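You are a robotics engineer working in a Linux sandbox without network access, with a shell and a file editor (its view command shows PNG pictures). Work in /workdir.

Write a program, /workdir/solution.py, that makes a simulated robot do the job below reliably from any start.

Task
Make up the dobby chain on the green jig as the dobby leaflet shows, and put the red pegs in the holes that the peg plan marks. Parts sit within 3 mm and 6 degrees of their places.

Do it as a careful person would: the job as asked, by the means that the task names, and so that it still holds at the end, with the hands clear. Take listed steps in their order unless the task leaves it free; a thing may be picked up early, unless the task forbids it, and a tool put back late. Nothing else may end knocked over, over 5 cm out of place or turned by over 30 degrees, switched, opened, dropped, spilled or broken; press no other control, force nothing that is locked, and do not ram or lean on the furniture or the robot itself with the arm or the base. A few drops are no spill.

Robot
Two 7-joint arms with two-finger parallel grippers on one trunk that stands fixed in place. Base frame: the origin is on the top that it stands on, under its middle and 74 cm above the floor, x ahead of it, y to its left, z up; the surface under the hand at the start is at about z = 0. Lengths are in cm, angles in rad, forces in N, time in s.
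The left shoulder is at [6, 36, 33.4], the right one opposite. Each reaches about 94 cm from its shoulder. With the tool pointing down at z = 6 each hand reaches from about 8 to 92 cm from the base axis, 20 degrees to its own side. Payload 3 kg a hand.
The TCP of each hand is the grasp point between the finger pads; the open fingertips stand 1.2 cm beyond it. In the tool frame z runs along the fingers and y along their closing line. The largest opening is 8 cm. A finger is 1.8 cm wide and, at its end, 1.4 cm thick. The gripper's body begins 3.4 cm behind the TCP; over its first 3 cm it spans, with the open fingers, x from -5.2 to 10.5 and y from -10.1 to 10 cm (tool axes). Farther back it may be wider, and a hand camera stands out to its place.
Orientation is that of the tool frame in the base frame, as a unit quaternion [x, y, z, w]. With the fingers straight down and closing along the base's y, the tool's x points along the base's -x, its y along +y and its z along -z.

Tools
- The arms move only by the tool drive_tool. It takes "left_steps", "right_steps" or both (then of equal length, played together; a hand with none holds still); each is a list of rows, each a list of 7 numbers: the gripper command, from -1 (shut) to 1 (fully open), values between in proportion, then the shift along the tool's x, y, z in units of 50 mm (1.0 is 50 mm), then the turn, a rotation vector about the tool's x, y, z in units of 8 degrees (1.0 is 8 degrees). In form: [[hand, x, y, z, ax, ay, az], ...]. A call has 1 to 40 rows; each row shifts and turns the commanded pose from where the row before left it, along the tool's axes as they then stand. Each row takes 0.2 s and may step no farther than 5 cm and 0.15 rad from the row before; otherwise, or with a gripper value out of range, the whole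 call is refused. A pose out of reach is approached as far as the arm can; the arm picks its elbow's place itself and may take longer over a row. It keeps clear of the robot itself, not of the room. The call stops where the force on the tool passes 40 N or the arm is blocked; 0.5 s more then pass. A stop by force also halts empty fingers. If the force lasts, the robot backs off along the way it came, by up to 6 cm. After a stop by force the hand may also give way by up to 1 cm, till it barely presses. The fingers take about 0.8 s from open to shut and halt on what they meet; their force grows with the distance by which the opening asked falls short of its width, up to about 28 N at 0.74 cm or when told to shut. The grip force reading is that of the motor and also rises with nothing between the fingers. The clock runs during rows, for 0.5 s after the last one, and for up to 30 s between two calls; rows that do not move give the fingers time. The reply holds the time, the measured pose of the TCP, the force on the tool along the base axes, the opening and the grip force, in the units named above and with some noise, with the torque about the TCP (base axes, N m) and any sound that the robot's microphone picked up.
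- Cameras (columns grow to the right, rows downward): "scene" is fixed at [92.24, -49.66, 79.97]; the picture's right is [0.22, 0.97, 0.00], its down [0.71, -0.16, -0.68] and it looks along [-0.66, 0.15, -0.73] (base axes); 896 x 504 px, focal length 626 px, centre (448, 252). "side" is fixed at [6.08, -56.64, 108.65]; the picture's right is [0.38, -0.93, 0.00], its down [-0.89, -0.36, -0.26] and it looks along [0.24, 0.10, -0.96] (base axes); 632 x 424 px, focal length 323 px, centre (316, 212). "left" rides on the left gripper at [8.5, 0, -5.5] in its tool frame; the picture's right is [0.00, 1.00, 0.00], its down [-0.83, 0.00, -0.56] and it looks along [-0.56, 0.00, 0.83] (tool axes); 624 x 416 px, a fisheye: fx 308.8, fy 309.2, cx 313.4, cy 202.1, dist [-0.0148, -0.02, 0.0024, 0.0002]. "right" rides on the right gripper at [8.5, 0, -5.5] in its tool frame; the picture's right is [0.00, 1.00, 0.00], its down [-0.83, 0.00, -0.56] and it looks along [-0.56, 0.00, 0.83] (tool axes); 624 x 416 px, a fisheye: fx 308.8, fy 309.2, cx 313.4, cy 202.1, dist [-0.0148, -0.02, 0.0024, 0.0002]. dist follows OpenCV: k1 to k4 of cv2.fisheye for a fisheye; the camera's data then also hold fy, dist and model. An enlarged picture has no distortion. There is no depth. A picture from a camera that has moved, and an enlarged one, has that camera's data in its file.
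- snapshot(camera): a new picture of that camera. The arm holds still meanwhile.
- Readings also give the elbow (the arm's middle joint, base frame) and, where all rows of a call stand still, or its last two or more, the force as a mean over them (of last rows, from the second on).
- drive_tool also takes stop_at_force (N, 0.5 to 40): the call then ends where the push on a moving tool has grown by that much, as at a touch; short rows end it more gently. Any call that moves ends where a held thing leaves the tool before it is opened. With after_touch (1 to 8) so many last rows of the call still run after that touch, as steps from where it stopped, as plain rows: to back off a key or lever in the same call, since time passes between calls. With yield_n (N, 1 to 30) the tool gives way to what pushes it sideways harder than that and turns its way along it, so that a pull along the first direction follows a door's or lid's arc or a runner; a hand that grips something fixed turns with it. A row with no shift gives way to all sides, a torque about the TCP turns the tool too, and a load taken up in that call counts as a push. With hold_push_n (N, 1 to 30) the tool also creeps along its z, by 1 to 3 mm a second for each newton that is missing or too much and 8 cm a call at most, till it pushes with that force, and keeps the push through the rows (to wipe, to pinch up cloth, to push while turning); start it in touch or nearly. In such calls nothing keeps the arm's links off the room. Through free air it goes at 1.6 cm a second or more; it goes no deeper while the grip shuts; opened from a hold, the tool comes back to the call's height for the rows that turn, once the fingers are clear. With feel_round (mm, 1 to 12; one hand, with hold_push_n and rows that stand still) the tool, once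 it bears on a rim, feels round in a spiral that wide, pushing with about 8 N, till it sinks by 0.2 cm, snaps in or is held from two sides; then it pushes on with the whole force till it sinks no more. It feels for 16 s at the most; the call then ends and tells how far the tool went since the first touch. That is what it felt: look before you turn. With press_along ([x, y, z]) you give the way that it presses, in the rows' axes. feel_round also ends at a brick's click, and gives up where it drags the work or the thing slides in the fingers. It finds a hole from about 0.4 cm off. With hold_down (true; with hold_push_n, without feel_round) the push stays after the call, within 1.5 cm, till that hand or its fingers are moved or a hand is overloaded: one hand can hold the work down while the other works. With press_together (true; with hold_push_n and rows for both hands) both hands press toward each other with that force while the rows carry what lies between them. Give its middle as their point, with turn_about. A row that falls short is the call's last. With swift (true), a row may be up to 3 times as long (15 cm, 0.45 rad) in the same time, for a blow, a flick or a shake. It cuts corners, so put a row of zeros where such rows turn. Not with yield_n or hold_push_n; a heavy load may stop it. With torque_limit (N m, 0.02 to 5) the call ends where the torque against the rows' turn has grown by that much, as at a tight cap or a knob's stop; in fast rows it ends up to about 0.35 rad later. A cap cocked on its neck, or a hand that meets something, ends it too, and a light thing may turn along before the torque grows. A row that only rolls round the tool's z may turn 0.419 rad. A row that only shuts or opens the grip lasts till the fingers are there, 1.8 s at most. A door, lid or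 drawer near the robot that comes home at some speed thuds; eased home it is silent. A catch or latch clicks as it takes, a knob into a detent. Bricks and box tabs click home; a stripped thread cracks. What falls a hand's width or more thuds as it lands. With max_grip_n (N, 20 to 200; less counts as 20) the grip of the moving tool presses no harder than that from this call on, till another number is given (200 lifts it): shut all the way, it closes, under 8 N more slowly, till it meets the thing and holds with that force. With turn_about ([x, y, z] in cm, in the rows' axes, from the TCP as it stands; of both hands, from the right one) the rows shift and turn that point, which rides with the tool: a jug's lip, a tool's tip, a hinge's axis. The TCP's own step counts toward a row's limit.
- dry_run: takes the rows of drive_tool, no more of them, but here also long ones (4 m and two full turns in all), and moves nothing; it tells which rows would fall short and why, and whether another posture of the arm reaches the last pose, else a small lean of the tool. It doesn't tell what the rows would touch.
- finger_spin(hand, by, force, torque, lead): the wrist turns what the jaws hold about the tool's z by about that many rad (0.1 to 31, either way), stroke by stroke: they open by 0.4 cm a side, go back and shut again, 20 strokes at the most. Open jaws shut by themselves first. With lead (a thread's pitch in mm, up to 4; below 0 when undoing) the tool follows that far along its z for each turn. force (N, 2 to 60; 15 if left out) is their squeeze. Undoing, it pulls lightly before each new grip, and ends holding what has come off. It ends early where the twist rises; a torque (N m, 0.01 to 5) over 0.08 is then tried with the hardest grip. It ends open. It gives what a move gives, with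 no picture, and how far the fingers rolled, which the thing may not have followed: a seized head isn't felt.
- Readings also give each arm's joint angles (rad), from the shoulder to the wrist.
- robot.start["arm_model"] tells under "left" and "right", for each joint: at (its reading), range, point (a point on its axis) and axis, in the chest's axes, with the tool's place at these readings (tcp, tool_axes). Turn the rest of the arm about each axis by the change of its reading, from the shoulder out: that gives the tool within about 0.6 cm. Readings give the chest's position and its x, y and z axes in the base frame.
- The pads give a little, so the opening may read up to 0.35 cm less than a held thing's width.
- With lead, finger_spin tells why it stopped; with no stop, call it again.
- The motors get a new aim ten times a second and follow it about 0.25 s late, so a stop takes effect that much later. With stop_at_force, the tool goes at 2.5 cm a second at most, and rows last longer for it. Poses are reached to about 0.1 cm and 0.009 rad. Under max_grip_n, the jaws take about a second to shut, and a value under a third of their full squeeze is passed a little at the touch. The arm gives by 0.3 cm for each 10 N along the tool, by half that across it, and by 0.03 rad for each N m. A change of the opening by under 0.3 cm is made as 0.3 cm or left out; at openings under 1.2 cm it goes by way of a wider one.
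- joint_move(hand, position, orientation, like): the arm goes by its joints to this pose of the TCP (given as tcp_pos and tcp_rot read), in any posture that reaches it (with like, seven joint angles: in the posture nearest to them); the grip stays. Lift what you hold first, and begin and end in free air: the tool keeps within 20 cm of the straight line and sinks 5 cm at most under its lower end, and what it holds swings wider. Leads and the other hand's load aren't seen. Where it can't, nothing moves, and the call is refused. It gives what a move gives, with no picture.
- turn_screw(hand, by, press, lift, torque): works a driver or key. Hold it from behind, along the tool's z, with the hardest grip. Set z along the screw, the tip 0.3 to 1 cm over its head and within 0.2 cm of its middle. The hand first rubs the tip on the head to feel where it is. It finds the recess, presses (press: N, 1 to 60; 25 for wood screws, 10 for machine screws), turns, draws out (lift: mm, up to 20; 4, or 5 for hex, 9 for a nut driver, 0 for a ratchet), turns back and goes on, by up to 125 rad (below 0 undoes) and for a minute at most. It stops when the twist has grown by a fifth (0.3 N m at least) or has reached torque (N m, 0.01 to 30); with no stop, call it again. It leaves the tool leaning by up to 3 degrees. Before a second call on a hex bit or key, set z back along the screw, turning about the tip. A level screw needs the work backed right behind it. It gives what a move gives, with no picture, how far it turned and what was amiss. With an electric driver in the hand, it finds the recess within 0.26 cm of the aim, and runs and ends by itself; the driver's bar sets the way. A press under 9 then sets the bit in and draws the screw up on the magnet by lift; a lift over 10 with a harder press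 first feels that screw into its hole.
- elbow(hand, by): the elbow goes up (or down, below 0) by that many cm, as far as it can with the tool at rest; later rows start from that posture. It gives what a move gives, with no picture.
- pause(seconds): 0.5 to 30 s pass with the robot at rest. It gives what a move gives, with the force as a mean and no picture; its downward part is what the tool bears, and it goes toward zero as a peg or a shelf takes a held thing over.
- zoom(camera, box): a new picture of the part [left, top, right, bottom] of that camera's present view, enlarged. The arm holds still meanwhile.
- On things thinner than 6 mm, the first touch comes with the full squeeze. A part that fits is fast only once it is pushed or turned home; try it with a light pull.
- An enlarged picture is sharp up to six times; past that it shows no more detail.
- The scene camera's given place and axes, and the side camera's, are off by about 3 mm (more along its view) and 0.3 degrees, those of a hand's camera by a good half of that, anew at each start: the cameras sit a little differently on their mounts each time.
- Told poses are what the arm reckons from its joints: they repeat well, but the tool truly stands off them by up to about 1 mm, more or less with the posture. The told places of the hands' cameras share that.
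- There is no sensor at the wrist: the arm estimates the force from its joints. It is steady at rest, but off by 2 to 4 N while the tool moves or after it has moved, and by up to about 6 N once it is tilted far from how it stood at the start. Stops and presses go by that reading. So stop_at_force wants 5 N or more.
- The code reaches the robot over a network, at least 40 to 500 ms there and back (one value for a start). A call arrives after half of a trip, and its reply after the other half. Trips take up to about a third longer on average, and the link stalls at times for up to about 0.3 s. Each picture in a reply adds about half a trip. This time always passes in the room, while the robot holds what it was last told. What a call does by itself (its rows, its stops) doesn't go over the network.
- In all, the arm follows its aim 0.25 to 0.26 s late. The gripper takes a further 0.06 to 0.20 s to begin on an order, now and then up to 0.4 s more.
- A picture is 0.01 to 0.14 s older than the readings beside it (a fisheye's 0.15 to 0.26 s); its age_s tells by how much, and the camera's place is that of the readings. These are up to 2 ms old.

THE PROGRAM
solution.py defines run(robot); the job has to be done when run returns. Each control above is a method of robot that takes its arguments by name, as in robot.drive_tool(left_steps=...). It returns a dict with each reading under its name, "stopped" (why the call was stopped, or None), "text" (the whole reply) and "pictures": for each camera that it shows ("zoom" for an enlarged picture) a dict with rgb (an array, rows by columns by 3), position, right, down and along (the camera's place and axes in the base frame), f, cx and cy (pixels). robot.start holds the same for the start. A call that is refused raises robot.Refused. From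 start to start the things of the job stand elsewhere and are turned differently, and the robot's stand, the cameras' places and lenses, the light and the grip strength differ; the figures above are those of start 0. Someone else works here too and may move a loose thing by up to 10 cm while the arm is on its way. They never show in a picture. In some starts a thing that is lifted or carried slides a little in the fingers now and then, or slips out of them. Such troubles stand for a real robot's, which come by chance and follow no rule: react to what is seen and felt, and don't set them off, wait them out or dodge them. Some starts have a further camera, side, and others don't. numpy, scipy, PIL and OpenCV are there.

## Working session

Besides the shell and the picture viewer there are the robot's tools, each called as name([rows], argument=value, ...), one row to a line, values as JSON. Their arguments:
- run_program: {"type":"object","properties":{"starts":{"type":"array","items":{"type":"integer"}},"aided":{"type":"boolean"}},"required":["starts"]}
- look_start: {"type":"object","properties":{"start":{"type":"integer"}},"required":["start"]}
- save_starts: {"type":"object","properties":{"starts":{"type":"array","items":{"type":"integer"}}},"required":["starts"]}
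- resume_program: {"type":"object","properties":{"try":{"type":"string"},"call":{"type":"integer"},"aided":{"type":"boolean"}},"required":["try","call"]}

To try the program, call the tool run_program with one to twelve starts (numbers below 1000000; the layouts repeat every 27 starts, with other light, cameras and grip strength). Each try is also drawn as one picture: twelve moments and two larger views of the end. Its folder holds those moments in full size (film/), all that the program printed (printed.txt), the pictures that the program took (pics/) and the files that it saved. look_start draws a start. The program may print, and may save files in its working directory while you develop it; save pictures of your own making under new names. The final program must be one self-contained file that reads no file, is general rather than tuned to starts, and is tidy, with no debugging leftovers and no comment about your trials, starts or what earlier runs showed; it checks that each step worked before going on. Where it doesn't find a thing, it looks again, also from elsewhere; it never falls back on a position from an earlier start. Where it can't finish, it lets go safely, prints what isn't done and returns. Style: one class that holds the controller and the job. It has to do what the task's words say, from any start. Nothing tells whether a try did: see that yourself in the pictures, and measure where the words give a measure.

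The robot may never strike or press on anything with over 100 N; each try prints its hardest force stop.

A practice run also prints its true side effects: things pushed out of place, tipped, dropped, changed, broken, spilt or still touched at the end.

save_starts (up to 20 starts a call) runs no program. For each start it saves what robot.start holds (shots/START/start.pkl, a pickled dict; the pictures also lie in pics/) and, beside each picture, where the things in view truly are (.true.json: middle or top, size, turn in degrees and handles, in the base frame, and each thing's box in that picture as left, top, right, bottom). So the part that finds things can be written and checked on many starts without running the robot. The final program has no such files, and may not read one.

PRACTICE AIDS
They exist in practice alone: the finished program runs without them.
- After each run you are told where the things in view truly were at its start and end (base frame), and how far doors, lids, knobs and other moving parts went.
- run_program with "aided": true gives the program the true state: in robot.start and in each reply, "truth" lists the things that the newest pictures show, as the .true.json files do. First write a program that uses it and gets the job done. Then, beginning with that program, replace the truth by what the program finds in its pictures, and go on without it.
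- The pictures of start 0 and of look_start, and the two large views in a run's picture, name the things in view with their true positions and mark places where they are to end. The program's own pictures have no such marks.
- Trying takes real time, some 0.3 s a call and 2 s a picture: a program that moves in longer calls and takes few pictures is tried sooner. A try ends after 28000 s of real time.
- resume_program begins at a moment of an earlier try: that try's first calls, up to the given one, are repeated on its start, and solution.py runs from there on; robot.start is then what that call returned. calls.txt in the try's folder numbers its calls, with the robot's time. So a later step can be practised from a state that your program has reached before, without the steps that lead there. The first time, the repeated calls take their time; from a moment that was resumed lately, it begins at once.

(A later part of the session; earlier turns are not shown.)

```bash
cd /workdir && wc -l src/*.py && cat dev/build.sh && cat src/10_head.py src/20_robot.py src/30_camera.py src/40_things.py
```

```text
   109 src/10_head.py
   227 src/20_robot.py
   141 src/30_camera.py
   170 src/40_things.py
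   309 src/50_finding.py
   127 src/55_handling.py
   184 src/60_motion.py
   194 src/65_seeing.py
   181 src/70_planning.py
   309 src/80_job.py
  1951 total
#!/bin/bash
cd /workdir; cat src/*.py "$@" > solution.py
"""Make up the dobby chain on the green jig and peg it as the peg plan shows.

Lengths are in cm and poses are 4x4 matrices in the base frame.
"""
from itertools import product
from types import SimpleNamespace as Record

import cv2
import numpy as np
from scipy import ndimage
from scipy.spatial import ConvexHull
from scipy.spatial.distance import cdist
from scipy.spatial.transform import Rotation


# ---------------------------------------------------------------- geometry

X, Y, Z = np.eye(3)


def shift(x=0.0, y=0.0, z=0.0):
    pose = np.eye(4)
    pose[:3, 3] = x, y, z
    return pose


def turn(axis, degrees):
    i, j = {"x": (1, 2), "y": (2, 0), "z": (0, 1)}[axis]
    pose = np.eye(4)
    pose[i, i] = pose[j, j] = np.cos(np.radians(degrees))
    pose[j, i] = np.sin(np.radians(degrees))
    pose[i, j] = -pose[j, i]
    return pose


def inverse(pose):
    return np.linalg.inv(pose)


def carry(pose, points):
    """Points of a frame, or of a stack of frames, in the parent frame."""
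    return np.asarray(points) @ np.swapaxes(pose[..., :3, :3], -1, -2) + pose[..., None, :3, 3]


def unit(vectors):
    return vectors / np.maximum(np.linalg.norm(vectors, axis=-1, keepdims=True), 1e-9)


def difference(start, goal):
    """Shift and rotation vector, in base axes, from one pose to another."""
    spin = goal[..., :3, :3] @ np.swapaxes(start[..., :3, :3], -1, -2)
    return goal[..., :3, 3] - start[..., :3, 3], Rotation.from_matrix(spin).as_rotvec()


def between(start, goal, count):
    """Evenly spaced poses from start to goal, both included."""
    way, spin = difference(start, goal)
    share = np.linspace(0, 1, count)[:, None]
    poses = np.tile(start, (count, 1, 1))
    poses[:, :3, 3] += share * way
    poses[:, :3, :3] = Rotation.from_rotvec(share * spin).as_matrix() @ start[:3, :3]
    return poses


def lattice(*axes):
    return np.array(list(product(*axes)), float)


def box(pose, half, rounding=0.0):
    return Record(pose=pose, half=np.array(half, float) - rounding, rounding=rounding)


def block(xs, ys, zs, rounding=0.0):
    """A box along the axes, given by its limits."""
    limits = np.array([xs, ys, zs], float)
    return box(shift(*limits.mean(1)), np.ptp(limits, axis=1) / 2, rounding)


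def moved(pose, boxes):
    return [Record(pose=pose @ b.pose, half=b.half, rounding=b.rounding) for b in boxes]


def box_distance(points, boxes, reach=np.inf):
    """Signed distance of each point to the nearest box; boxes beyond reach may be left out."""
    flat = points.reshape(-1, 3)
    low, high = flat.min(0), flat.max(0)
    nearest = np.full(len(flat), 1e3)
    for b in boxes:
        axes, centre = b.pose[:3, :3], b.pose[:3, 3]
        extent = np.abs(axes) @ b.half + b.rounding + reach
        if np.all(centre + extent > low) and np.all(centre - extent < high):
            over = np.abs((flat - centre) @ axes) - b.half
            outside = np.maximum(over, 0)
            distance = np.sqrt(np.einsum("ij,ij->i", outside, outside))
            inside = distance == 0
            distance[inside] = over[inside].max(1)
            np.minimum(nearest, distance - b.rounding, out=nearest)
    return nearest.reshape(points.shape[:-1])


def clearance(poses, balls, boxes):
    """For each pose of a body made of balls (x, y, z, radius), its least distance to the boxes."""
    return (box_distance(carry(poses, balls[:, :3]), boxes, 8.0) - balls[:, 3]).min(-1)


def balls_at(points, radius):
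    return np.c_[points, np.full(len(points), radius)]


# ---------------------------------------------------------------- the robot

HANDS = ("right", "left")
OTHER = {"right": "left", "left": "right"}
MIRROR = {"right": np.eye(4), "left": np.diag([1.0, -1, 1, 1])}
DOWN = np.diag([-1.0, 1, -1, 1])
ARM_BASE = shift(6, -36, 0.1)
# Modified Denavit-Hartenberg rows (a, d, alpha) of the right arm; the left is its mirror image.
DH = ((0, 33.3, 0), (0, 0, -90), (0, 31.6, 90), (8.25, 0, 90), (-8.25, 38.4, -90), (0, 0, 90),
      (8.8, 0, 90))
JOINT_FRAMES = [turn("x", alpha) @ shift(a, 0, d) for a, d, alpha in DH]
JOINT_SIGN = np.array([1, 1, 1, -1, 1, -1, 1.0])
JOINT_ZERO = np.array([0, 0, 0, 0, 0, np.pi, 0])
JOINT_RANGE = np.array([[-2.862, -1.727, -2.862, 0.105, -2.862, -0.575, -3.647],
                        [2.862, 1.727, 2.862, 3.036, 2.862, 3.124, 2.076]])
FLANGE_TO_TOOL = shift(z=20.7) @ turn("z", 180)
PARKED = np.array([-1.5, -0.4, 0, 2.4, 0, 1.1, -1.5])
CAMERA_TILT = 34.2
CAMERA_MOUNT = shift(8.5, 0, -5.5) @ turn("y", -CAMERA_TILT) @ turn("z", 90)
FINGER_TIP = 1.2

# The arm's links as balls: link, centre in that link's frame, radius.
ARM_BALLS = np.array([
    (0, 0, 0, 3, 7.3), (0, 0, 0, 9, 6.2), (0, -6, 0, 4, 8.0), (0, -12, 0, 3, 7.0),
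    (1, 0, 0, -17, 5.7), (1, 0, -1, -12, 5.7), (1, 0, -4, -6, 5.3), (1, 0, -7.5, 0, 5.7),
    (1, 0, -3, 0, 5.7), (2, 0, 0, 3, 5.7), (2, 0, 0, 7.5, 5.7), (2, 0, -6, 4, 5.3),
    (2, 0, -12, 1, 5.7), (2, 0, -17, 0, 5.7), (3, 0, 0, -10, 5.7), (3, 2, 1, -6, 5.5),
    (3, 8.25, 6, 0, 5.5), (3, 8.25, 2, 0, 5.5), (3, 5, 4, -3, 5.3), (4, 0, 0, 2, 5.5),
    (4, 0, 0, 6, 5.5), (4, -4, 3, 4, 5.3), (4, -8.25, 9.5, 0, 5.7), (4, -7, 6, 1, 5.5),
    (5, 0, 0, -22, 5.7), (5, 0, 3, -18, 5.0), (5, 0, 7, -14, 3.8), (5, 0, 8.5, -10, 3.5),
    (5, 0, 9, -6, 3.8), (5, 0, 8, 0, 5.0), (5, 0, 5, 0, 5.0), (6, 0, 0, 1, 4.8),
    (6, 4.5, 0, 1, 5.0), (6, 8.8, 4, 0, 5.2), (6, 8.8, -1, 0, 4.6)])
ARM_LINK, ARM_RADIUS = ARM_BALLS[:, 0].astype(int), ARM_BALLS[:, 4]
SHOULDER = (ARM_LINK == 1) & (ARM_BALLS[:, 3] > -10)
# The gripper's body, wrist and camera in the tool frame.
PALM_BALLS = np.vstack([
    balls_at(lattice((-1, 1), np.linspace(-9.2, 9.2, 15), (-4.4,)), 1.05),
    balls_at(lattice((0,), np.linspace(-8.2, 8.2, 9), (-6.5, -9.5)), 2.25),
    balls_at(lattice((-4.4,), (-0.8, 0.8), (-5.3, -7.5)), 1.0),
    [(0, 0, -13, 4.6), (0, 0, -17, 4.6), (0, 6, -13.5, 3.2), (0, -6, -13.5, 3.2),
     (9.3, 0, -6.6, 2.4), (6.3, 0, -8, 1.3), (3.5, 0, -9.3, 1.6)]])
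# The whole hand in few balls, for long moves.
COARSE_HAND = np.vstack([
    balls_at(lattice((0,), (-7.5, -2.5, 2.5, 7.5), (-6.3, -11.5)), 3.7),
    balls_at(lattice((0,), (-4.5, 0, 4.5), (-1.0,)), 2.6),
    [(0, 0, -16, 4.8), (9.3, 0, -6.6, 2.4), (5, 0, -8.6, 2.0), (-3.8, 0, -6.4, 2.6)]])
# The table, the camera mast between the arms and the arms' own feet.
FIXTURES = [
    block((-60, 130), (-200, 200), (-30, 0)),
    *(box(turn("z", yaw), (5.2, 2.2, 5.5)) for yaw in range(0, 180, 45)),
    block((-3, 3), (-3, 3), (0, 9)), block((-10, 7.5), (-3, 3), (8.8, 12)),
    box(shift(-6.6, 0, 40) @ turn("y", -12.4), (2.6, 2.6, 34), 2.0),
    block((-22, -4), (-10, 10), (60, 80)),
    block((-10, 4.5), (26.3, 45.7), (-1, 2.5)), block((-10, 4.5), (-45.7, -26.3), (-1, 2.5)),
    block((-12, 13.3), (28.7, 43.3), (-8, 12), 7.2), block((-12, 13.3), (-43.3, -28.7), (-8, 12), 7.2)]
REAR_EDGE = -4.0
# Long moves keep over the things on the table and away from the furniture round it.
AIRWAY = [block((-60, 130), (-200, 200), (-30, 6)), block((-90, -26), (-200, 200), (0, 150)),
          block((73, 130), (-200, 200), (0, 150))]


def card_zone(first, last):
    """The space at the back of the table, between two values of y, where cards may lean."""
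    return box(shift(45, (first + last) / 2) @ turn("y", 22) @ shift(15, 0, 15), (15, (last - first) / 2, 18))


def neighbours(y):
    """The space that other work may take up on both sides of a jig at this y."""
    return [card_zone(-200, y - 58), card_zone(y + 52, 200),
            block((-12, 75), (-200, y - 66), (0, 18)), block((-12, 75), (y + 62, 200), (0, 18))]


def finger_balls(opening):
    """Points all over the two fingers at this opening."""
    x, depth, z, side = lattice(np.linspace(-0.9, 0.9, 4), (0, 0.5, 1),
                                np.linspace(FINGER_TIP, -3.4, 8), (-1, 1)).T
    thickness = np.interp(FINGER_TIP - z, (1.8, 2.5, 3.6, 4.6), (1.45, 1.6, 2.3, 2.65))
    return balls_at(np.c_[x, side * (opening / 2 + depth * thickness), z], 0.0)


def hand_balls(opening):
    return np.vstack([PALM_BALLS + (0, 0, 0, 0.3), finger_balls(opening)])


def hand_boxes(opening):
    """A hand as boxes in its tool frame, the fingers first."""
    fingers = [block((-0.9, 0.9), sorted((side * opening / 2, side * (opening / 2 + thick))), span)
               for side in (-1, 1) for thick, span in ((1.55, (-1.2, FINGER_TIP)), (2.7, (-3.4, -1.2)))]
    return fingers + [block((-2.2, 2.2), (-10.3, 10.3), (-12, -3.4)), block((-5.4, 0), (-1.8, 1.8), (-8.5, -4.3)),
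                      block((2, 11.7), (-2.4, 2.4), (-11, -4.2), 1.5), block((-4.6, 4.6), (-9, 9), (-22, -10), 3)]


def about_z(angles):
    poses = np.tile(np.eye(4), (len(angles), 1, 1))
    poses[:, 0, 0] = poses[:, 1, 1] = np.cos(angles)
    poses[:, 1, 0] = np.sin(angles)
    poses[:, 0, 1] = -poses[:, 1, 0]
    return poses


def link_frames(hand, postures):
    """Frames of links 0 to 7 and of the tool, for each row of joint readings."""
    angles = np.atleast_2d(postures) * JOINT_SIGN + JOINT_ZERO
    frames = [np.tile(MIRROR[hand] @ ARM_BASE, (len(angles), 1, 1))]
    for joint, fixed in enumerate(JOINT_FRAMES):
        frames.append(frames[-1] @ fixed @ about_z(angles[:, joint]))
    frames.append(frames[-1] @ FLANGE_TO_TOOL @ MIRROR[hand])
    return np.stack(frames, 1)


def arm_points(frames):
    frames = frames[:, ARM_LINK]
    return np.einsum("nbij,bj->nbi", frames[..., :3, :3], ARM_BALLS[:, 1:4]) + frames[..., :3, 3]


def whole_arm(hand, posture, balls=COARSE_HAND):
    """An arm with its hand as balls in the base frame."""
    frames = link_frames(hand, posture)
    points = np.vstack([arm_points(frames)[0], carry(frames[0, 8], balls[:, :3])])
    return np.c_[points, np.r_[ARM_RADIUS, balls[:, 3]]]


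def ball_gap(points, radii, balls):
    """For each set of balls in a stack, the least gap to a set of fixed balls."""
    gaps = cdist(points.reshape(-1, 3), balls[:, :3]) - balls[:, 3]
    return (gaps.min(1).reshape(points.shape[:2]) - radii).min(1)


def limit_margin(postures):
    return np.minimum(postures - JOINT_RANGE[0], JOINT_RANGE[1] - postures).min(-1)


def postures_for(hand, tool, samples=60):
    """Joint readings that give this tool pose, in closed form for sampled wrist rolls."""
    flange = inverse(ARM_BASE) @ MIRROR[hand] @ tool @ MIRROR[hand] @ inverse(FLANGE_TO_TOOL)
    q7 = np.linspace(*JOINT_RANGE[:, 6], samples)
    wrist = flange @ about_z(-q7) @ inverse(JOINT_FRAMES[6])
    shoulder = (inverse(wrist) @ [0, 0, 33.3, 1])[:, :3]
    upper, lower = np.hypot(31.6, 8.25), np.hypot(38.4, 8.25)
    found = []
    with np.errstate(invalid="ignore"):
        elbow = np.arccos((upper ** 2 + lower ** 2 - (shoulder ** 2).sum(1)) / (2 * upper * lower))
        q4 = elbow - np.pi - np.arctan2(8.25, 31.6) - np.arctan2(8.25, 38.4)
        across = 8.25 - 8.25 * np.cos(q4) - 31.6 * np.sin(q4)
        along = 8.25 * np.sin(q4) - 31.6 * np.cos(q4) - 38.4
        spread = np.arccos(along / np.hypot(shoulder[:, 0], shoulder[:, 1]))
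        for wrist_side in (1, -1):
            q6 = np.arctan2(shoulder[:, 0], shoulder[:, 1]) + wrist_side * spread
            sixth = JOINT_FRAMES[5] @ about_z(q6)
            seen = np.einsum("nij,nj->ni", sixth[:, :3, :3], shoulder)
            q5 = np.arctan2(0, across) - np.arctan2(seen[:, 1], seen[:, 0])
            forearm = JOINT_FRAMES[3] @ about_z(q4) @ JOINT_FRAMES[4] @ about_z(q5) @ sixth
            third = wrist[:, :3, :3] @ np.swapaxes(forearm[:, :3, :3], 1, 2)
            for side in (1, -1):
                q1 = np.arctan2(side * third[:, 1, 2], side * third[:, 0, 2])
                q2 = side * np.arccos(np.clip(third[:, 2, 2], -1, 1))
                q3 = np.arctan2(side * third[:, 2, 1], -side * third[:, 2, 0])
                postures = (np.c_[q1, q2, q3, q4, q5, q6, q7] - JOINT_ZERO) * JOINT_SIGN
                postures[:, :6] = (postures[:, :6] + np.pi) % (2 * np.pi) - np.pi
                found.append(postures[limit_margin(postures) > 0.05])
    found = np.concatenate(found)
    found = found[np.argsort(awkwardness(found))]
    if len(found) > 1:
        # With the forearm square to the tool the roll samples skip the upright postures.
        middles = (found[0] + found[1:6]) / 2
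        middles = middles[np.abs(middles - found[0]).max(1) < 1.1]
        found = np.vstack([found, follow(hand, middles, tool)])
    return found[np.isfinite(found[:, 0])]


def follow(hand, postures, tool):
    """Where the least joint motion takes these postures on the way to a nearby tool pose.

    A posture that can't get there comes back as NaN.
    """
    postures = np.array(postures, ndmin=2)
    if not len(postures):
        return postures
    goal = MIRROR[hand] @ tool @ MIRROR[hand]
    for _ in range(30):
        frames = link_frames("right", postures)
        way, spin = difference(frames[:, 8], goal)
        error = np.c_[way, 30 * spin]
        size = np.linalg.norm(error, axis=1, keepdims=True)
        if size.max() < 0.05:
            break
        axes = frames[:, 1:8, :3, 2] * JOINT_SIGN[:, None]
        levers = frames[:, 8:, :3, 3] - frames[:, 1:8, :3, 3]
        rates = np.concatenate([np.cross(axes, levers), 30 * axes], 2)
        step = error * np.minimum(1, 2.5 / np.maximum(size, 1e-9))
        damped = np.swapaxes(rates, 1, 2) @ rates + 2.0 * np.eye(6)
        postures += (rates @ np.linalg.solve(damped, step[..., None]))[..., 0]
    postures[(size[:, 0] > 0.1) | (limit_margin(postures) < 0.04)] = np.nan
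    return postures


def column_clearance(tools, opening):
    """Room left between a hand and the arms' upright columns, less what its controller keeps."""
    guards = np.array([(0, opening / 2 + 0.9, 0.4, 11.6), (0, 8, -4.9, 12.7), (8.9, 0.4, -7, 12.3),
                       (-5.9, 1.8, -4.1, 9.6)])
    guards = np.vstack([guards, guards * (1, -1, 1, 1)])
    x, y, z = np.moveaxis(carry(tools, guards[:, :3]), -1, 0)
    distance = np.linalg.norm([x - ARM_BASE[0, 3], np.abs(y) + ARM_BASE[1, 3], np.maximum(z - 30, 0)], axis=0)
    return (distance - guards[:, 3]).min(-1) - 0.3


def self_clearance(frames, arm, palm):
    """Room left between an arm's far and near links, less what its controller keeps."""
    def gap(points, radii, chosen):
        distance = np.linalg.norm(points[:, :, None] - arm[:, None, chosen], axis=-1)
        return (distance - radii[:, None] - ARM_RADIUS[chosen]).min((1, 2))

    wrist = ARM_LINK >= 5
    low_palm = COARSE_HAND[:, 2] > -10
    return np.min([gap(arm[:, wrist], ARM_RADIUS[wrist], ARM_LINK <= 2) - 2.0,
                   gap(palm, COARSE_HAND[:, 3], SHOULDER | (ARM_LINK == 2)) - 4.0,
                   gap(palm[:, low_palm], COARSE_HAND[low_palm, 3], np.isin(ARM_LINK, (3, 4, 5)))], 0)
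< truncated lines 341-374 >
...turn flat * view.focal + view.centre


def rays(view, pixels):
    flat = (np.asarray(pixels, float) - view.centre) / view.focal
    if view.fisheye is None:
        local = np.concatenate([flat, np.ones_like(flat[..., :1])], -1)
    else:
        bent = np.linalg.norm(flat, axis=-1, keepdims=True) + 1e-9
        angle = bent
        for _ in range(8):
            angle = bent / bend(view, angle)
        local = np.concatenate([flat / bent * np.sin(angle), np.cos(angle)], -1)
    return unit(local @ view.axes)


def on_level(view, pixels, height):
    """Where the rays through these pixels meet the level plane at this height."""
    way = rays(view, pixels)
    return view.origin + way * (height - view.origin[2]) / np.minimum(way[..., 2:], -1e-3)


def hidden(origin, points, boxes=(), balls=()):
    """Which points lie behind a box or a ball, seen from the origin."""
    way = points - origin
    length = np.linalg.norm(way, axis=-1)
    blocked = np.zeros(length.shape, bool)
    for b in boxes:
        start = (origin - b.pose[:3, 3]) @ b.pose[:3, :3]
        step = way @ b.pose[:3, :3] + 1e-9
        half = b.half + b.rounding
        first, second = (-half - start) / step, (half - start) / step
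        enter, leave = np.minimum(first, second).max(-1), np.maximum(first, second).min(-1)
        blocked |= (enter < leave) & (leave > 0) & (enter < 1 - 0.15 / length)
    for *centre, radius in balls:
        share = np.clip(way @ (centre - origin) / length ** 2, 0, 1)
        blocked |= np.linalg.norm(origin + share[..., None] * way - centre, axis=-1) < radius
    return blocked


def camera_poses(point, distance, leans, sides=range(0, 360, 45)):
    """Tool poses from which the hand's camera looks at a point, the easiest first.

    The camera leans away from the plumb line by one of leans, toward one of the bearings in sides.
    """
    poses = []
    for lean, side, yaw in product(leans, sides, range(-150, 181, 30)):
        if lean or side == sides[0]:
            attitude = turn("z", side) @ turn("y", lean) @ turn("z", yaw - side) @ DOWN
            camera = shift(*point) @ attitude @ turn("z", 90) @ shift(z=-distance)
            tool = camera @ inverse(CAMERA_MOUNT)
            poses.append((lean + 0.15 * abs(yaw) + 20 * tool[2, 2], tool))
    return [tool for _, tool in sorted(poses, key=lambda entry: entry[0])]


def hand_blocks(tool, opening):
    """The parts of a hand that hide things from its own camera."""
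    inner = opening / 2 - 0.05
    fingers = [block((-0.95, 1.1), sorted((side * inner, side * (inner + thick))), span)
               for side in (-1, 1) for thick, span in ((1.7, (-0.6, 1.25)), (2.8, (-3.4, -0.6)))]
    return moved(tool, fingers + [block((-2.2, 2.2), (-11, 11), (-12, -3.3))])


def in_picture(view, pixels, border=3):
    height, width = view.rgb.shape[:2]
    inside = np.all((pixels > border) & (pixels < (width - 1 - border, height - 1 - border)), -1)
    if view.fisheye is not None:
        inside &= np.linalg.norm(pixels - view.centre, axis=-1) < 0.48 * width
    return inside


def visible(view, points, boxes=()):
    seen = in_picture(view, project(view, points))
    seen[seen] = ~hidden(view.origin, points[seen], [*view.blocks, *boxes], view.balls)
    return seen


def sample(image, pixels):
    pixels = np.clip(pixels, -1e4, 1e4).astype(np.float32)
    return cv2.remap(image, pixels[..., 0], pixels[..., 1], cv2.INTER_LINEAR,
                     borderMode=cv2.BORDER_REPLICATE)


def ramp(value, low, high):
    return np.clip((value - low) / (high - low), 0, 1)


def hues(rgb):
    """Log ratios red to green and green to blue, and the log of green."""
    logs = np.log(cv2.GaussianBlur(rgb.astype(np.float32), (0, 0), 0.8) + 8)
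    return logs[..., 0] - logs[..., 1], logs[..., 1] - logs[..., 2], logs[..., 1]


def table_hue(rgb):
    """The hue of the blue table top, which tells a camera's colour cast."""
    red, yellow, light = hues(rgb)
    bluish = (yellow < np.percentile(yellow, 25)) & (red < 0.1) & (light > 3.8) & (light < 5.2)
    return np.median(red[bluish]), np.median(yellow[bluish])


def colour_maps(rgb, cast):
    """How much each pixel looks like each material, from 0 to 1."""
    red, yellow, light = hues(rgb)
    red, yellow = red - cast[0], yellow - cast[1]
    lead = yellow - red
    wood = ramp(red, 0.08, 0.16) * ramp(yellow, 0.28, 0.36) * ramp(lead, 0.0, 0.07) * ramp(lead, 0.36, 0.27)
    glare = ramp(light, 5.3, 5.42) * (1 - wood)
    return {
        "red": ramp(lead, -0.2, -0.5),
        "brass": np.maximum(ramp(lead, 0.22, 0.36) * ramp(red, 0.03, 0.12), glare),
        "wood": wood,
        "brown": ramp(lead, 0.07, 0.01) * ramp(lead, -0.35, -0.2) * ramp(yellow, 0.18, 0.28),
        "green": ramp(yellow, 0.12, 0.22) * ramp(red, 0.1, 0.02),
        "pale": ramp(yellow, 0.04, 0.1) * ramp(red, 0.0, 0.06) * ramp(light, 4.7, 4.95) * ramp(lead, -0.1, 0),
        "warm": ramp(red + yellow, 0.05, 0.3),
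        "dark": ramp(light, 5.4, 3.2)}


# ---------------------------------------------------------------- the things of the job

def ring(radius, z, x=0.0, y=0.0, count=24):
    angles = np.linspace(0, 2 * np.pi, count, endpoint=False)
    return np.c_[x + radius * np.cos(angles), y + radius * np.sin(angles), np.full(count, z)]


def piece(colour, spacing, *corners, normal=None):
    """A convex piece of a model; a flat one has a normal and shows only from that side."""
    return Record(colour=colour, spacing=spacing, corners=np.vstack(corners), normal=normal)


def link_rim(z, inset=0.0):
    return np.vstack([ring(0.43 - inset, z, x, y, 16) for x in (-1.59, 1.59) for y in (-0.16, 0.16)])


LAG_HALF = np.array([10.8, 1.3, 0.9])
PEG_HOLES = np.array([7.0, 4.2, 1.4, -1.4, -4.2, -7.0])
PIN_HOLES = lattice((-9.6, 9.6), (-0.7, 0.7))
LAG_HOLES = ([piece("dark", 0.17, ring(0.38, 0.9, x), normal=Z) for x in PEG_HOLES]
             + [piece("dark", 0.15, ring(0.225, 0.9, x, y), normal=Z) for x, y in PIN_HOLES])
LAG_TOP = [piece("wood", 0.3, lattice((-1, 1), (-1, 1), (1,)) * LAG_HALF, normal=Z)] + LAG_HOLES
# Each part has its origin in its middle and z up as it sits in the chain; long parts lie along x.
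MODELS = {
    "lag": [piece("wood", 0.6, lattice((-1, 1), (-1, 1), (-1, 1)) * LAG_HALF)] + LAG_HOLES,
    "link": [piece("brass", 0.2, link_rim(0.2), link_rim(1.07), link_rim(1.11, 0.04)),
             piece("brass", 0.2, link_rim(1.11, 0.02), normal=Z), piece("brass", 0.2, link_rim(0.2), normal=-Z)]
            + [piece("brass", 0.2, lattice((-1.9, 1.9), (0.59 * side,), (0.2, 1.1)), normal=side * Y) for side in (-1, 1)]
            + [piece("warm", 0.2, ring(0.185, 0.2, x, 0, 12), ring(0.185, -0.95, x, 0, 12),
                     ring(0.09, -1.1, x, 0, 12)) for x in (-1.5, 1.5)],
    "peg": [piece("red", 0.12, ring(0.6, -0.4), ring(0.6, 1.66), ring(0.55, 1.76), ring(0.44, 1.8)),
            piece("wood", 0.12, ring(0.35, -0.4), ring(0.35, -1.62), ring(0.2, -1.8))],
    "jig": [piece("green", 1.5, lattice((-11.1, 9.4), (-12.2, 12.2), (0, 1.8))),
            piece("pale", 0.4, lattice((-10.9, -9.05), (-10, 10), (1.8,)), normal=Z)],
    "rack": [piece("brown", 0.8, lattice((-10.5, 10.5), (-3.95, 3.95), (0, 2.3)))]}
# A card's origin is under the middle of its lower edge; x runs back and the face leans that way.
CARD_FACE = shift(z=0.3) @ turn("y", -60)
CARD_SIZES = {"leaflet": (29.7, 42.0), "plan": (20.4, 19.4)}
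MODELS.update({name: [piece("pale", 0.8, carry(CARD_FACE, lattice((0, high), (-wide / 2, wide / 2), (0, -0.1))))]
               for name, (high, wide) in CARD_SIZES.items()})
# The marks of the peg plan: rows from the numbers upward, columns 1 to 6.
PLAN_MARKS = carry(CARD_FACE, lattice(4.8 + 3.47 * np.arange(4), 2.76 * (2.5 - np.arange(6)), (0,)))
# The finger pads of the open hand as its camera sees them, traced on the planes of their faces.
PAD_OUTLINE = np.array([(-0.86, -0.61), (0.79, -1.48), (2.31, -1.48), (2.31, -0.31), (0.74, 1.04),
                        (-0.31, 1.07), (-0.79, 0.79), (-0.89, 0.24)])
PADS = [piece("dark", 0.15, np.insert(PAD_OUTLINE, 1, side * 4.0, 1)) for side in (-1, 1)]

SLOTS = np.array([-6.6, -2.2, 2.2, 6.6])
BODIES = {
    "lag": [box(np.eye(4), LAG_HALF, 0.4)],
    "link": [block((-2, 2), (-0.6, 0.6), (0.2, 1.1), 0.2), block((-1.75, 1.75), (-0.3, 0.3), (-1.1, 0.6), 0.2)],
    "peg": [block((-0.6, 0.6), (-0.6, 0.6), (-1.9, 2.0), 0.58)],
    "jig": [block((-11.1, 9.4), (-12.2, 12.2), (-1, 1.8)), block((-1.1, 1.1), (-14.2, 14.2), (-1, 0.3)),
            block((-0.5, 0.5), (-13.7, 13.7), (-1, 0.7)),
            block((-8.6, 8.6), (10.9, 12.2), (0, 2.8)), block((-8.6, 8.6), (-12.2, -10.9), (0, 2.8))]
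           + [block((x - 0.85, x + 0.85), (y - 1.2, y + 1.2), (0, 2.6))
              for x in (-8.5, -4.4, 0, 4.4, 8.5) for y in (-9.2, 9.2)],
    "rack": [block((-10.6, 10.6), (-4.05, 4.05), (-1, 2.35))]}
BODIES.update({name: moved(CARD_FACE, [block((-1, high), (-wide / 2, wide / 2), (-3, 0.05))])
               + [block((1, high * 0.6), (-wide / 2, wide / 2), (-1, 1.5))]
               for name, (high, wide) in CARD_SIZES.items()})

# The ways a part may rest, by the height of its coloured body over the ground: that body's
# footprint and the poses that go with it. A pose that reaches below the ground needs a hole.
RESTS = {
    "lag": [(1.8, (21.6, 2.6), [shift(z=0.9), shift(z=0.9) @ turn("x", 180)]
             + [shift(z=1.3) @ turn("x", roll) for roll in (90, -90)])],
    "link": [(1.75, (4.0, 1.2), [shift(z=1.1)]),
             (0.55, (4.0, 1.1), [shift(z=-0.2), shift(z=1.1) @ turn("x", 180)]
              + [turn("z", yaw) @ shift(0, 0.65, 0.59) @ turn("x", 90) for yaw in (0, 180)])],
    "peg": [(2.0, (1.2, 1.2), [shift(z=1.8), shift(z=0.4)]),
            (0.6, (2.2, 1.2), [turn("z", yaw) @ shift(-0.7, 0, 0.6) @ turn("y", 90) for yaw in (0, 180)])]}
KINDS = ("lag", "link", "peg")
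COLOURS = {"lag": "wood", "link": "brass", "peg": "red"}
# Turns that leave a part as it was.
SPINS = {kind: np.array([turn("z", yaw) for yaw in range(0, 360, step)])
         for kind, step in zip(KINDS, (180, 180, 15))}
# Moves after which a part looks much as before.
LINK_FLIP = shift(z=1.3) @ turn("x", 180)
LOOK_ALIKES = {"lag": [shift(1.4 * n) for n in range(-6, 7) if n], "link": [LINK_FLIP], "peg": []}
PART_BALLS = {"lag": balls_at(lattice(np.linspace(-10, 10, 11), (0,), (0,)), 1.6),
              "link": balls_at(lattice((-1.3, 0, 1.3), (0,), (-0.4, 0.5)), 0.8),
              "peg": balls_at(lattice((0,), (0,), (-1.2, 0, 1.2)), 0.7)}
# How far a part goes down from where it first meets its slot or holes.
SEAT_DEPTH = {"lag": 0.75, "link": 1.3, "peg": 1.4}


def lowest(kind, pose):
    return min(carry(pose, part.corners)[:, 2].min() for part in MODELS[kind])


def grasp_table(kind, *families):
    """Tool poses in a part's frame, without those that only differ by a spin of the part.

    A family gives points, the closing line, the way down, how far the fingers reach down past
    the point, the width held, a penalty and the pitches of the tool about the closing line.
    """
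    table = []
    for points, closing, down, reach, width, penalty, pitches in families:
        for number, pitch, side in product(range(len(points)), pitches, (1, -1)):
            attitude = np.eye(4)
            attitude[:3, :3] = np.c_[np.cross(closing, down) * side, np.multiply(closing, side), down]
            corner = 0.9 * np.abs(turn("y", pitch)[2, :3]).sum()
            pose = (shift(*points[number]) @ attitude @ shift(z=reach - corner) @ turn("y", pitch)
                    @ shift(z=0.9 - FINGER_TIP))
            if all(np.abs(SPINS[kind] @ known.pose - pose).max((1, 2)).min() > 1e-6 for known in table):
                table.append(Record(pose=pose, width=width, penalty=penalty + 0.6 * number + (pitch / 32) ** 2))
    return sorted(table, key=lambda grasp: grasp.penalty)


GRASPS = {
    "lag": grasp_table(
        "lag",
        (lattice((0, 3, 6, 8), (0,), (0.9,)), Y, -Z, 0.8, 2.6, 0, (0, -15, 15, 30)),
        (lattice((3, 6), (0,), (0,)), Y, Z, 0.4, 2.6, 2, (0, 20)),
        (lattice((3, 6), (0,), (0,)), Z, Y, 0.2, 1.8, 2, (0, 20))),
    "link": grasp_table(
        "link",
        (lattice((0, 0.5, 1.05), (0,), (1.1,)), Y, -Z, 0.72, 1.15, 0, (0, -15, 15, 30, 44)),
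        (lattice((1.05, 0), (0,), (1.1,)), Y, Z, -0.15, 1.15, 2.5, (0, -15, 20, 40)),
        (lattice((1.05, 1.7), (0,), (1.1,)), Y, Z, -0.42, 1.15, 5, (0,)),
        (lattice((2,), (0,), (0.68,)), Y, -X, 0.85, 1.15, 3, (0,)),
        (lattice((0,), (0, 0.5), (1.1,)), X, -Z, 0.72, 4.0, 2, (0, -15, 15, 30, 44)),
        (lattice((0,), (0, 0.5), (1.1,)), X, Z, -0.15, 4.0, 1.5, (0, -15, 20, 40)),
        (lattice((0,), (0,), (0.68, 0.2, 1.15)), X, Y, 0.43, 4.0, 1.5, (0, -15, 20, 40)),
        (lattice((0,), (0,), (0.68,)), Z, Y, 0.43, 0.85, 2, (0, -15, 20))),
    "peg": grasp_table(
        "peg",
        (lattice((0,), (0,), (1.8,)), Y, -Z, 1.5, 1.2, 0, (0, -20, -30, 15, 30, 42, 49, 54)),
        (lattice((0,), (0,), (1.8,)), Y, -Z, 0.9, 1.2, 1.5, (0, 20, 40)),
        (lattice((0,), (0,), (1.1,)), Y, X, 0.46, 1.2, 0.5, (38, 46, 54)),
        (lattice((0,), (0,), (-0.3,)), Y, X, 0.46, 1.2, 2, (0, -15, 20, 40, 50)),
        (lattice((0,), (0,), (-1.6,)), Y, X, 0.46, 0.7, 6, (0, -15, -20, 40)),
        (lattice((0,), (0,), (0,)), Z, X, 0.46, 3.6, 3.5, (0, 20, 40, 50)))}


def chain_places(jig, marks):
    """Where the parts belong, each with the slots and spots of the holes that take it."""
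    slots = [jig @ shift(x, 0, 2.7) @ turn("z", 90) for x in SLOTS]
    places = [("lag", slot, []) for slot in slots]
    for end, row in product((9.6, -9.6), range(3)):
        places.append(("link", jig @ shift(SLOTS[row] + 2.2, end, 3.4),
                       [(slots[row], (end, -0.7, 0.9)), (slots[row + 1], (end, 0.7, 0.9))]))
    for row, column in np.argwhere(marks):
        places.append(("peg", jig @ shift(SLOTS[row], PEG_HOLES[column], 4.0),
                       [(slots[row], (PEG_HOLES[column], 0, 0.9))]))
    return [Record(kind=kind, pose=pose, holes=holes) for kind, pose, holes in places]


def aligned(kind, pose, like):
    """The pose of a part, spun so as to be as near to another as it can."""
    spun = pose @ SPINS[kind]
    return spun[np.argmax((spun[:, :3, :3] * like[:3, :3]).sum((1, 2)))]


def sits_in(place, pose):
    way, spin = difference(place.pose, aligned(place.kind, pose, place.pose))
    askew = np.linalg.norm(spin[:2] if place.kind == "peg" else spin)
    return (np.hypot(*way[:2]) < 0.6 and abs(way[2]) < 0.4 * SEAT_DEPTH[place.kind]
            and askew < (0.04 if place.kind == "lag" else 0.2))


def unmoved(part, pose):
    """Whether a part that is seen in this pose lies as it did."""
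    if part.place:
        return sits_in(part.place, pose)
    before, now = (carry(either, PART_BALLS[part.kind][:, :3]) for either in (part.pose, pose))
    return cdist(before, now).min(1).max() < 0.4
```

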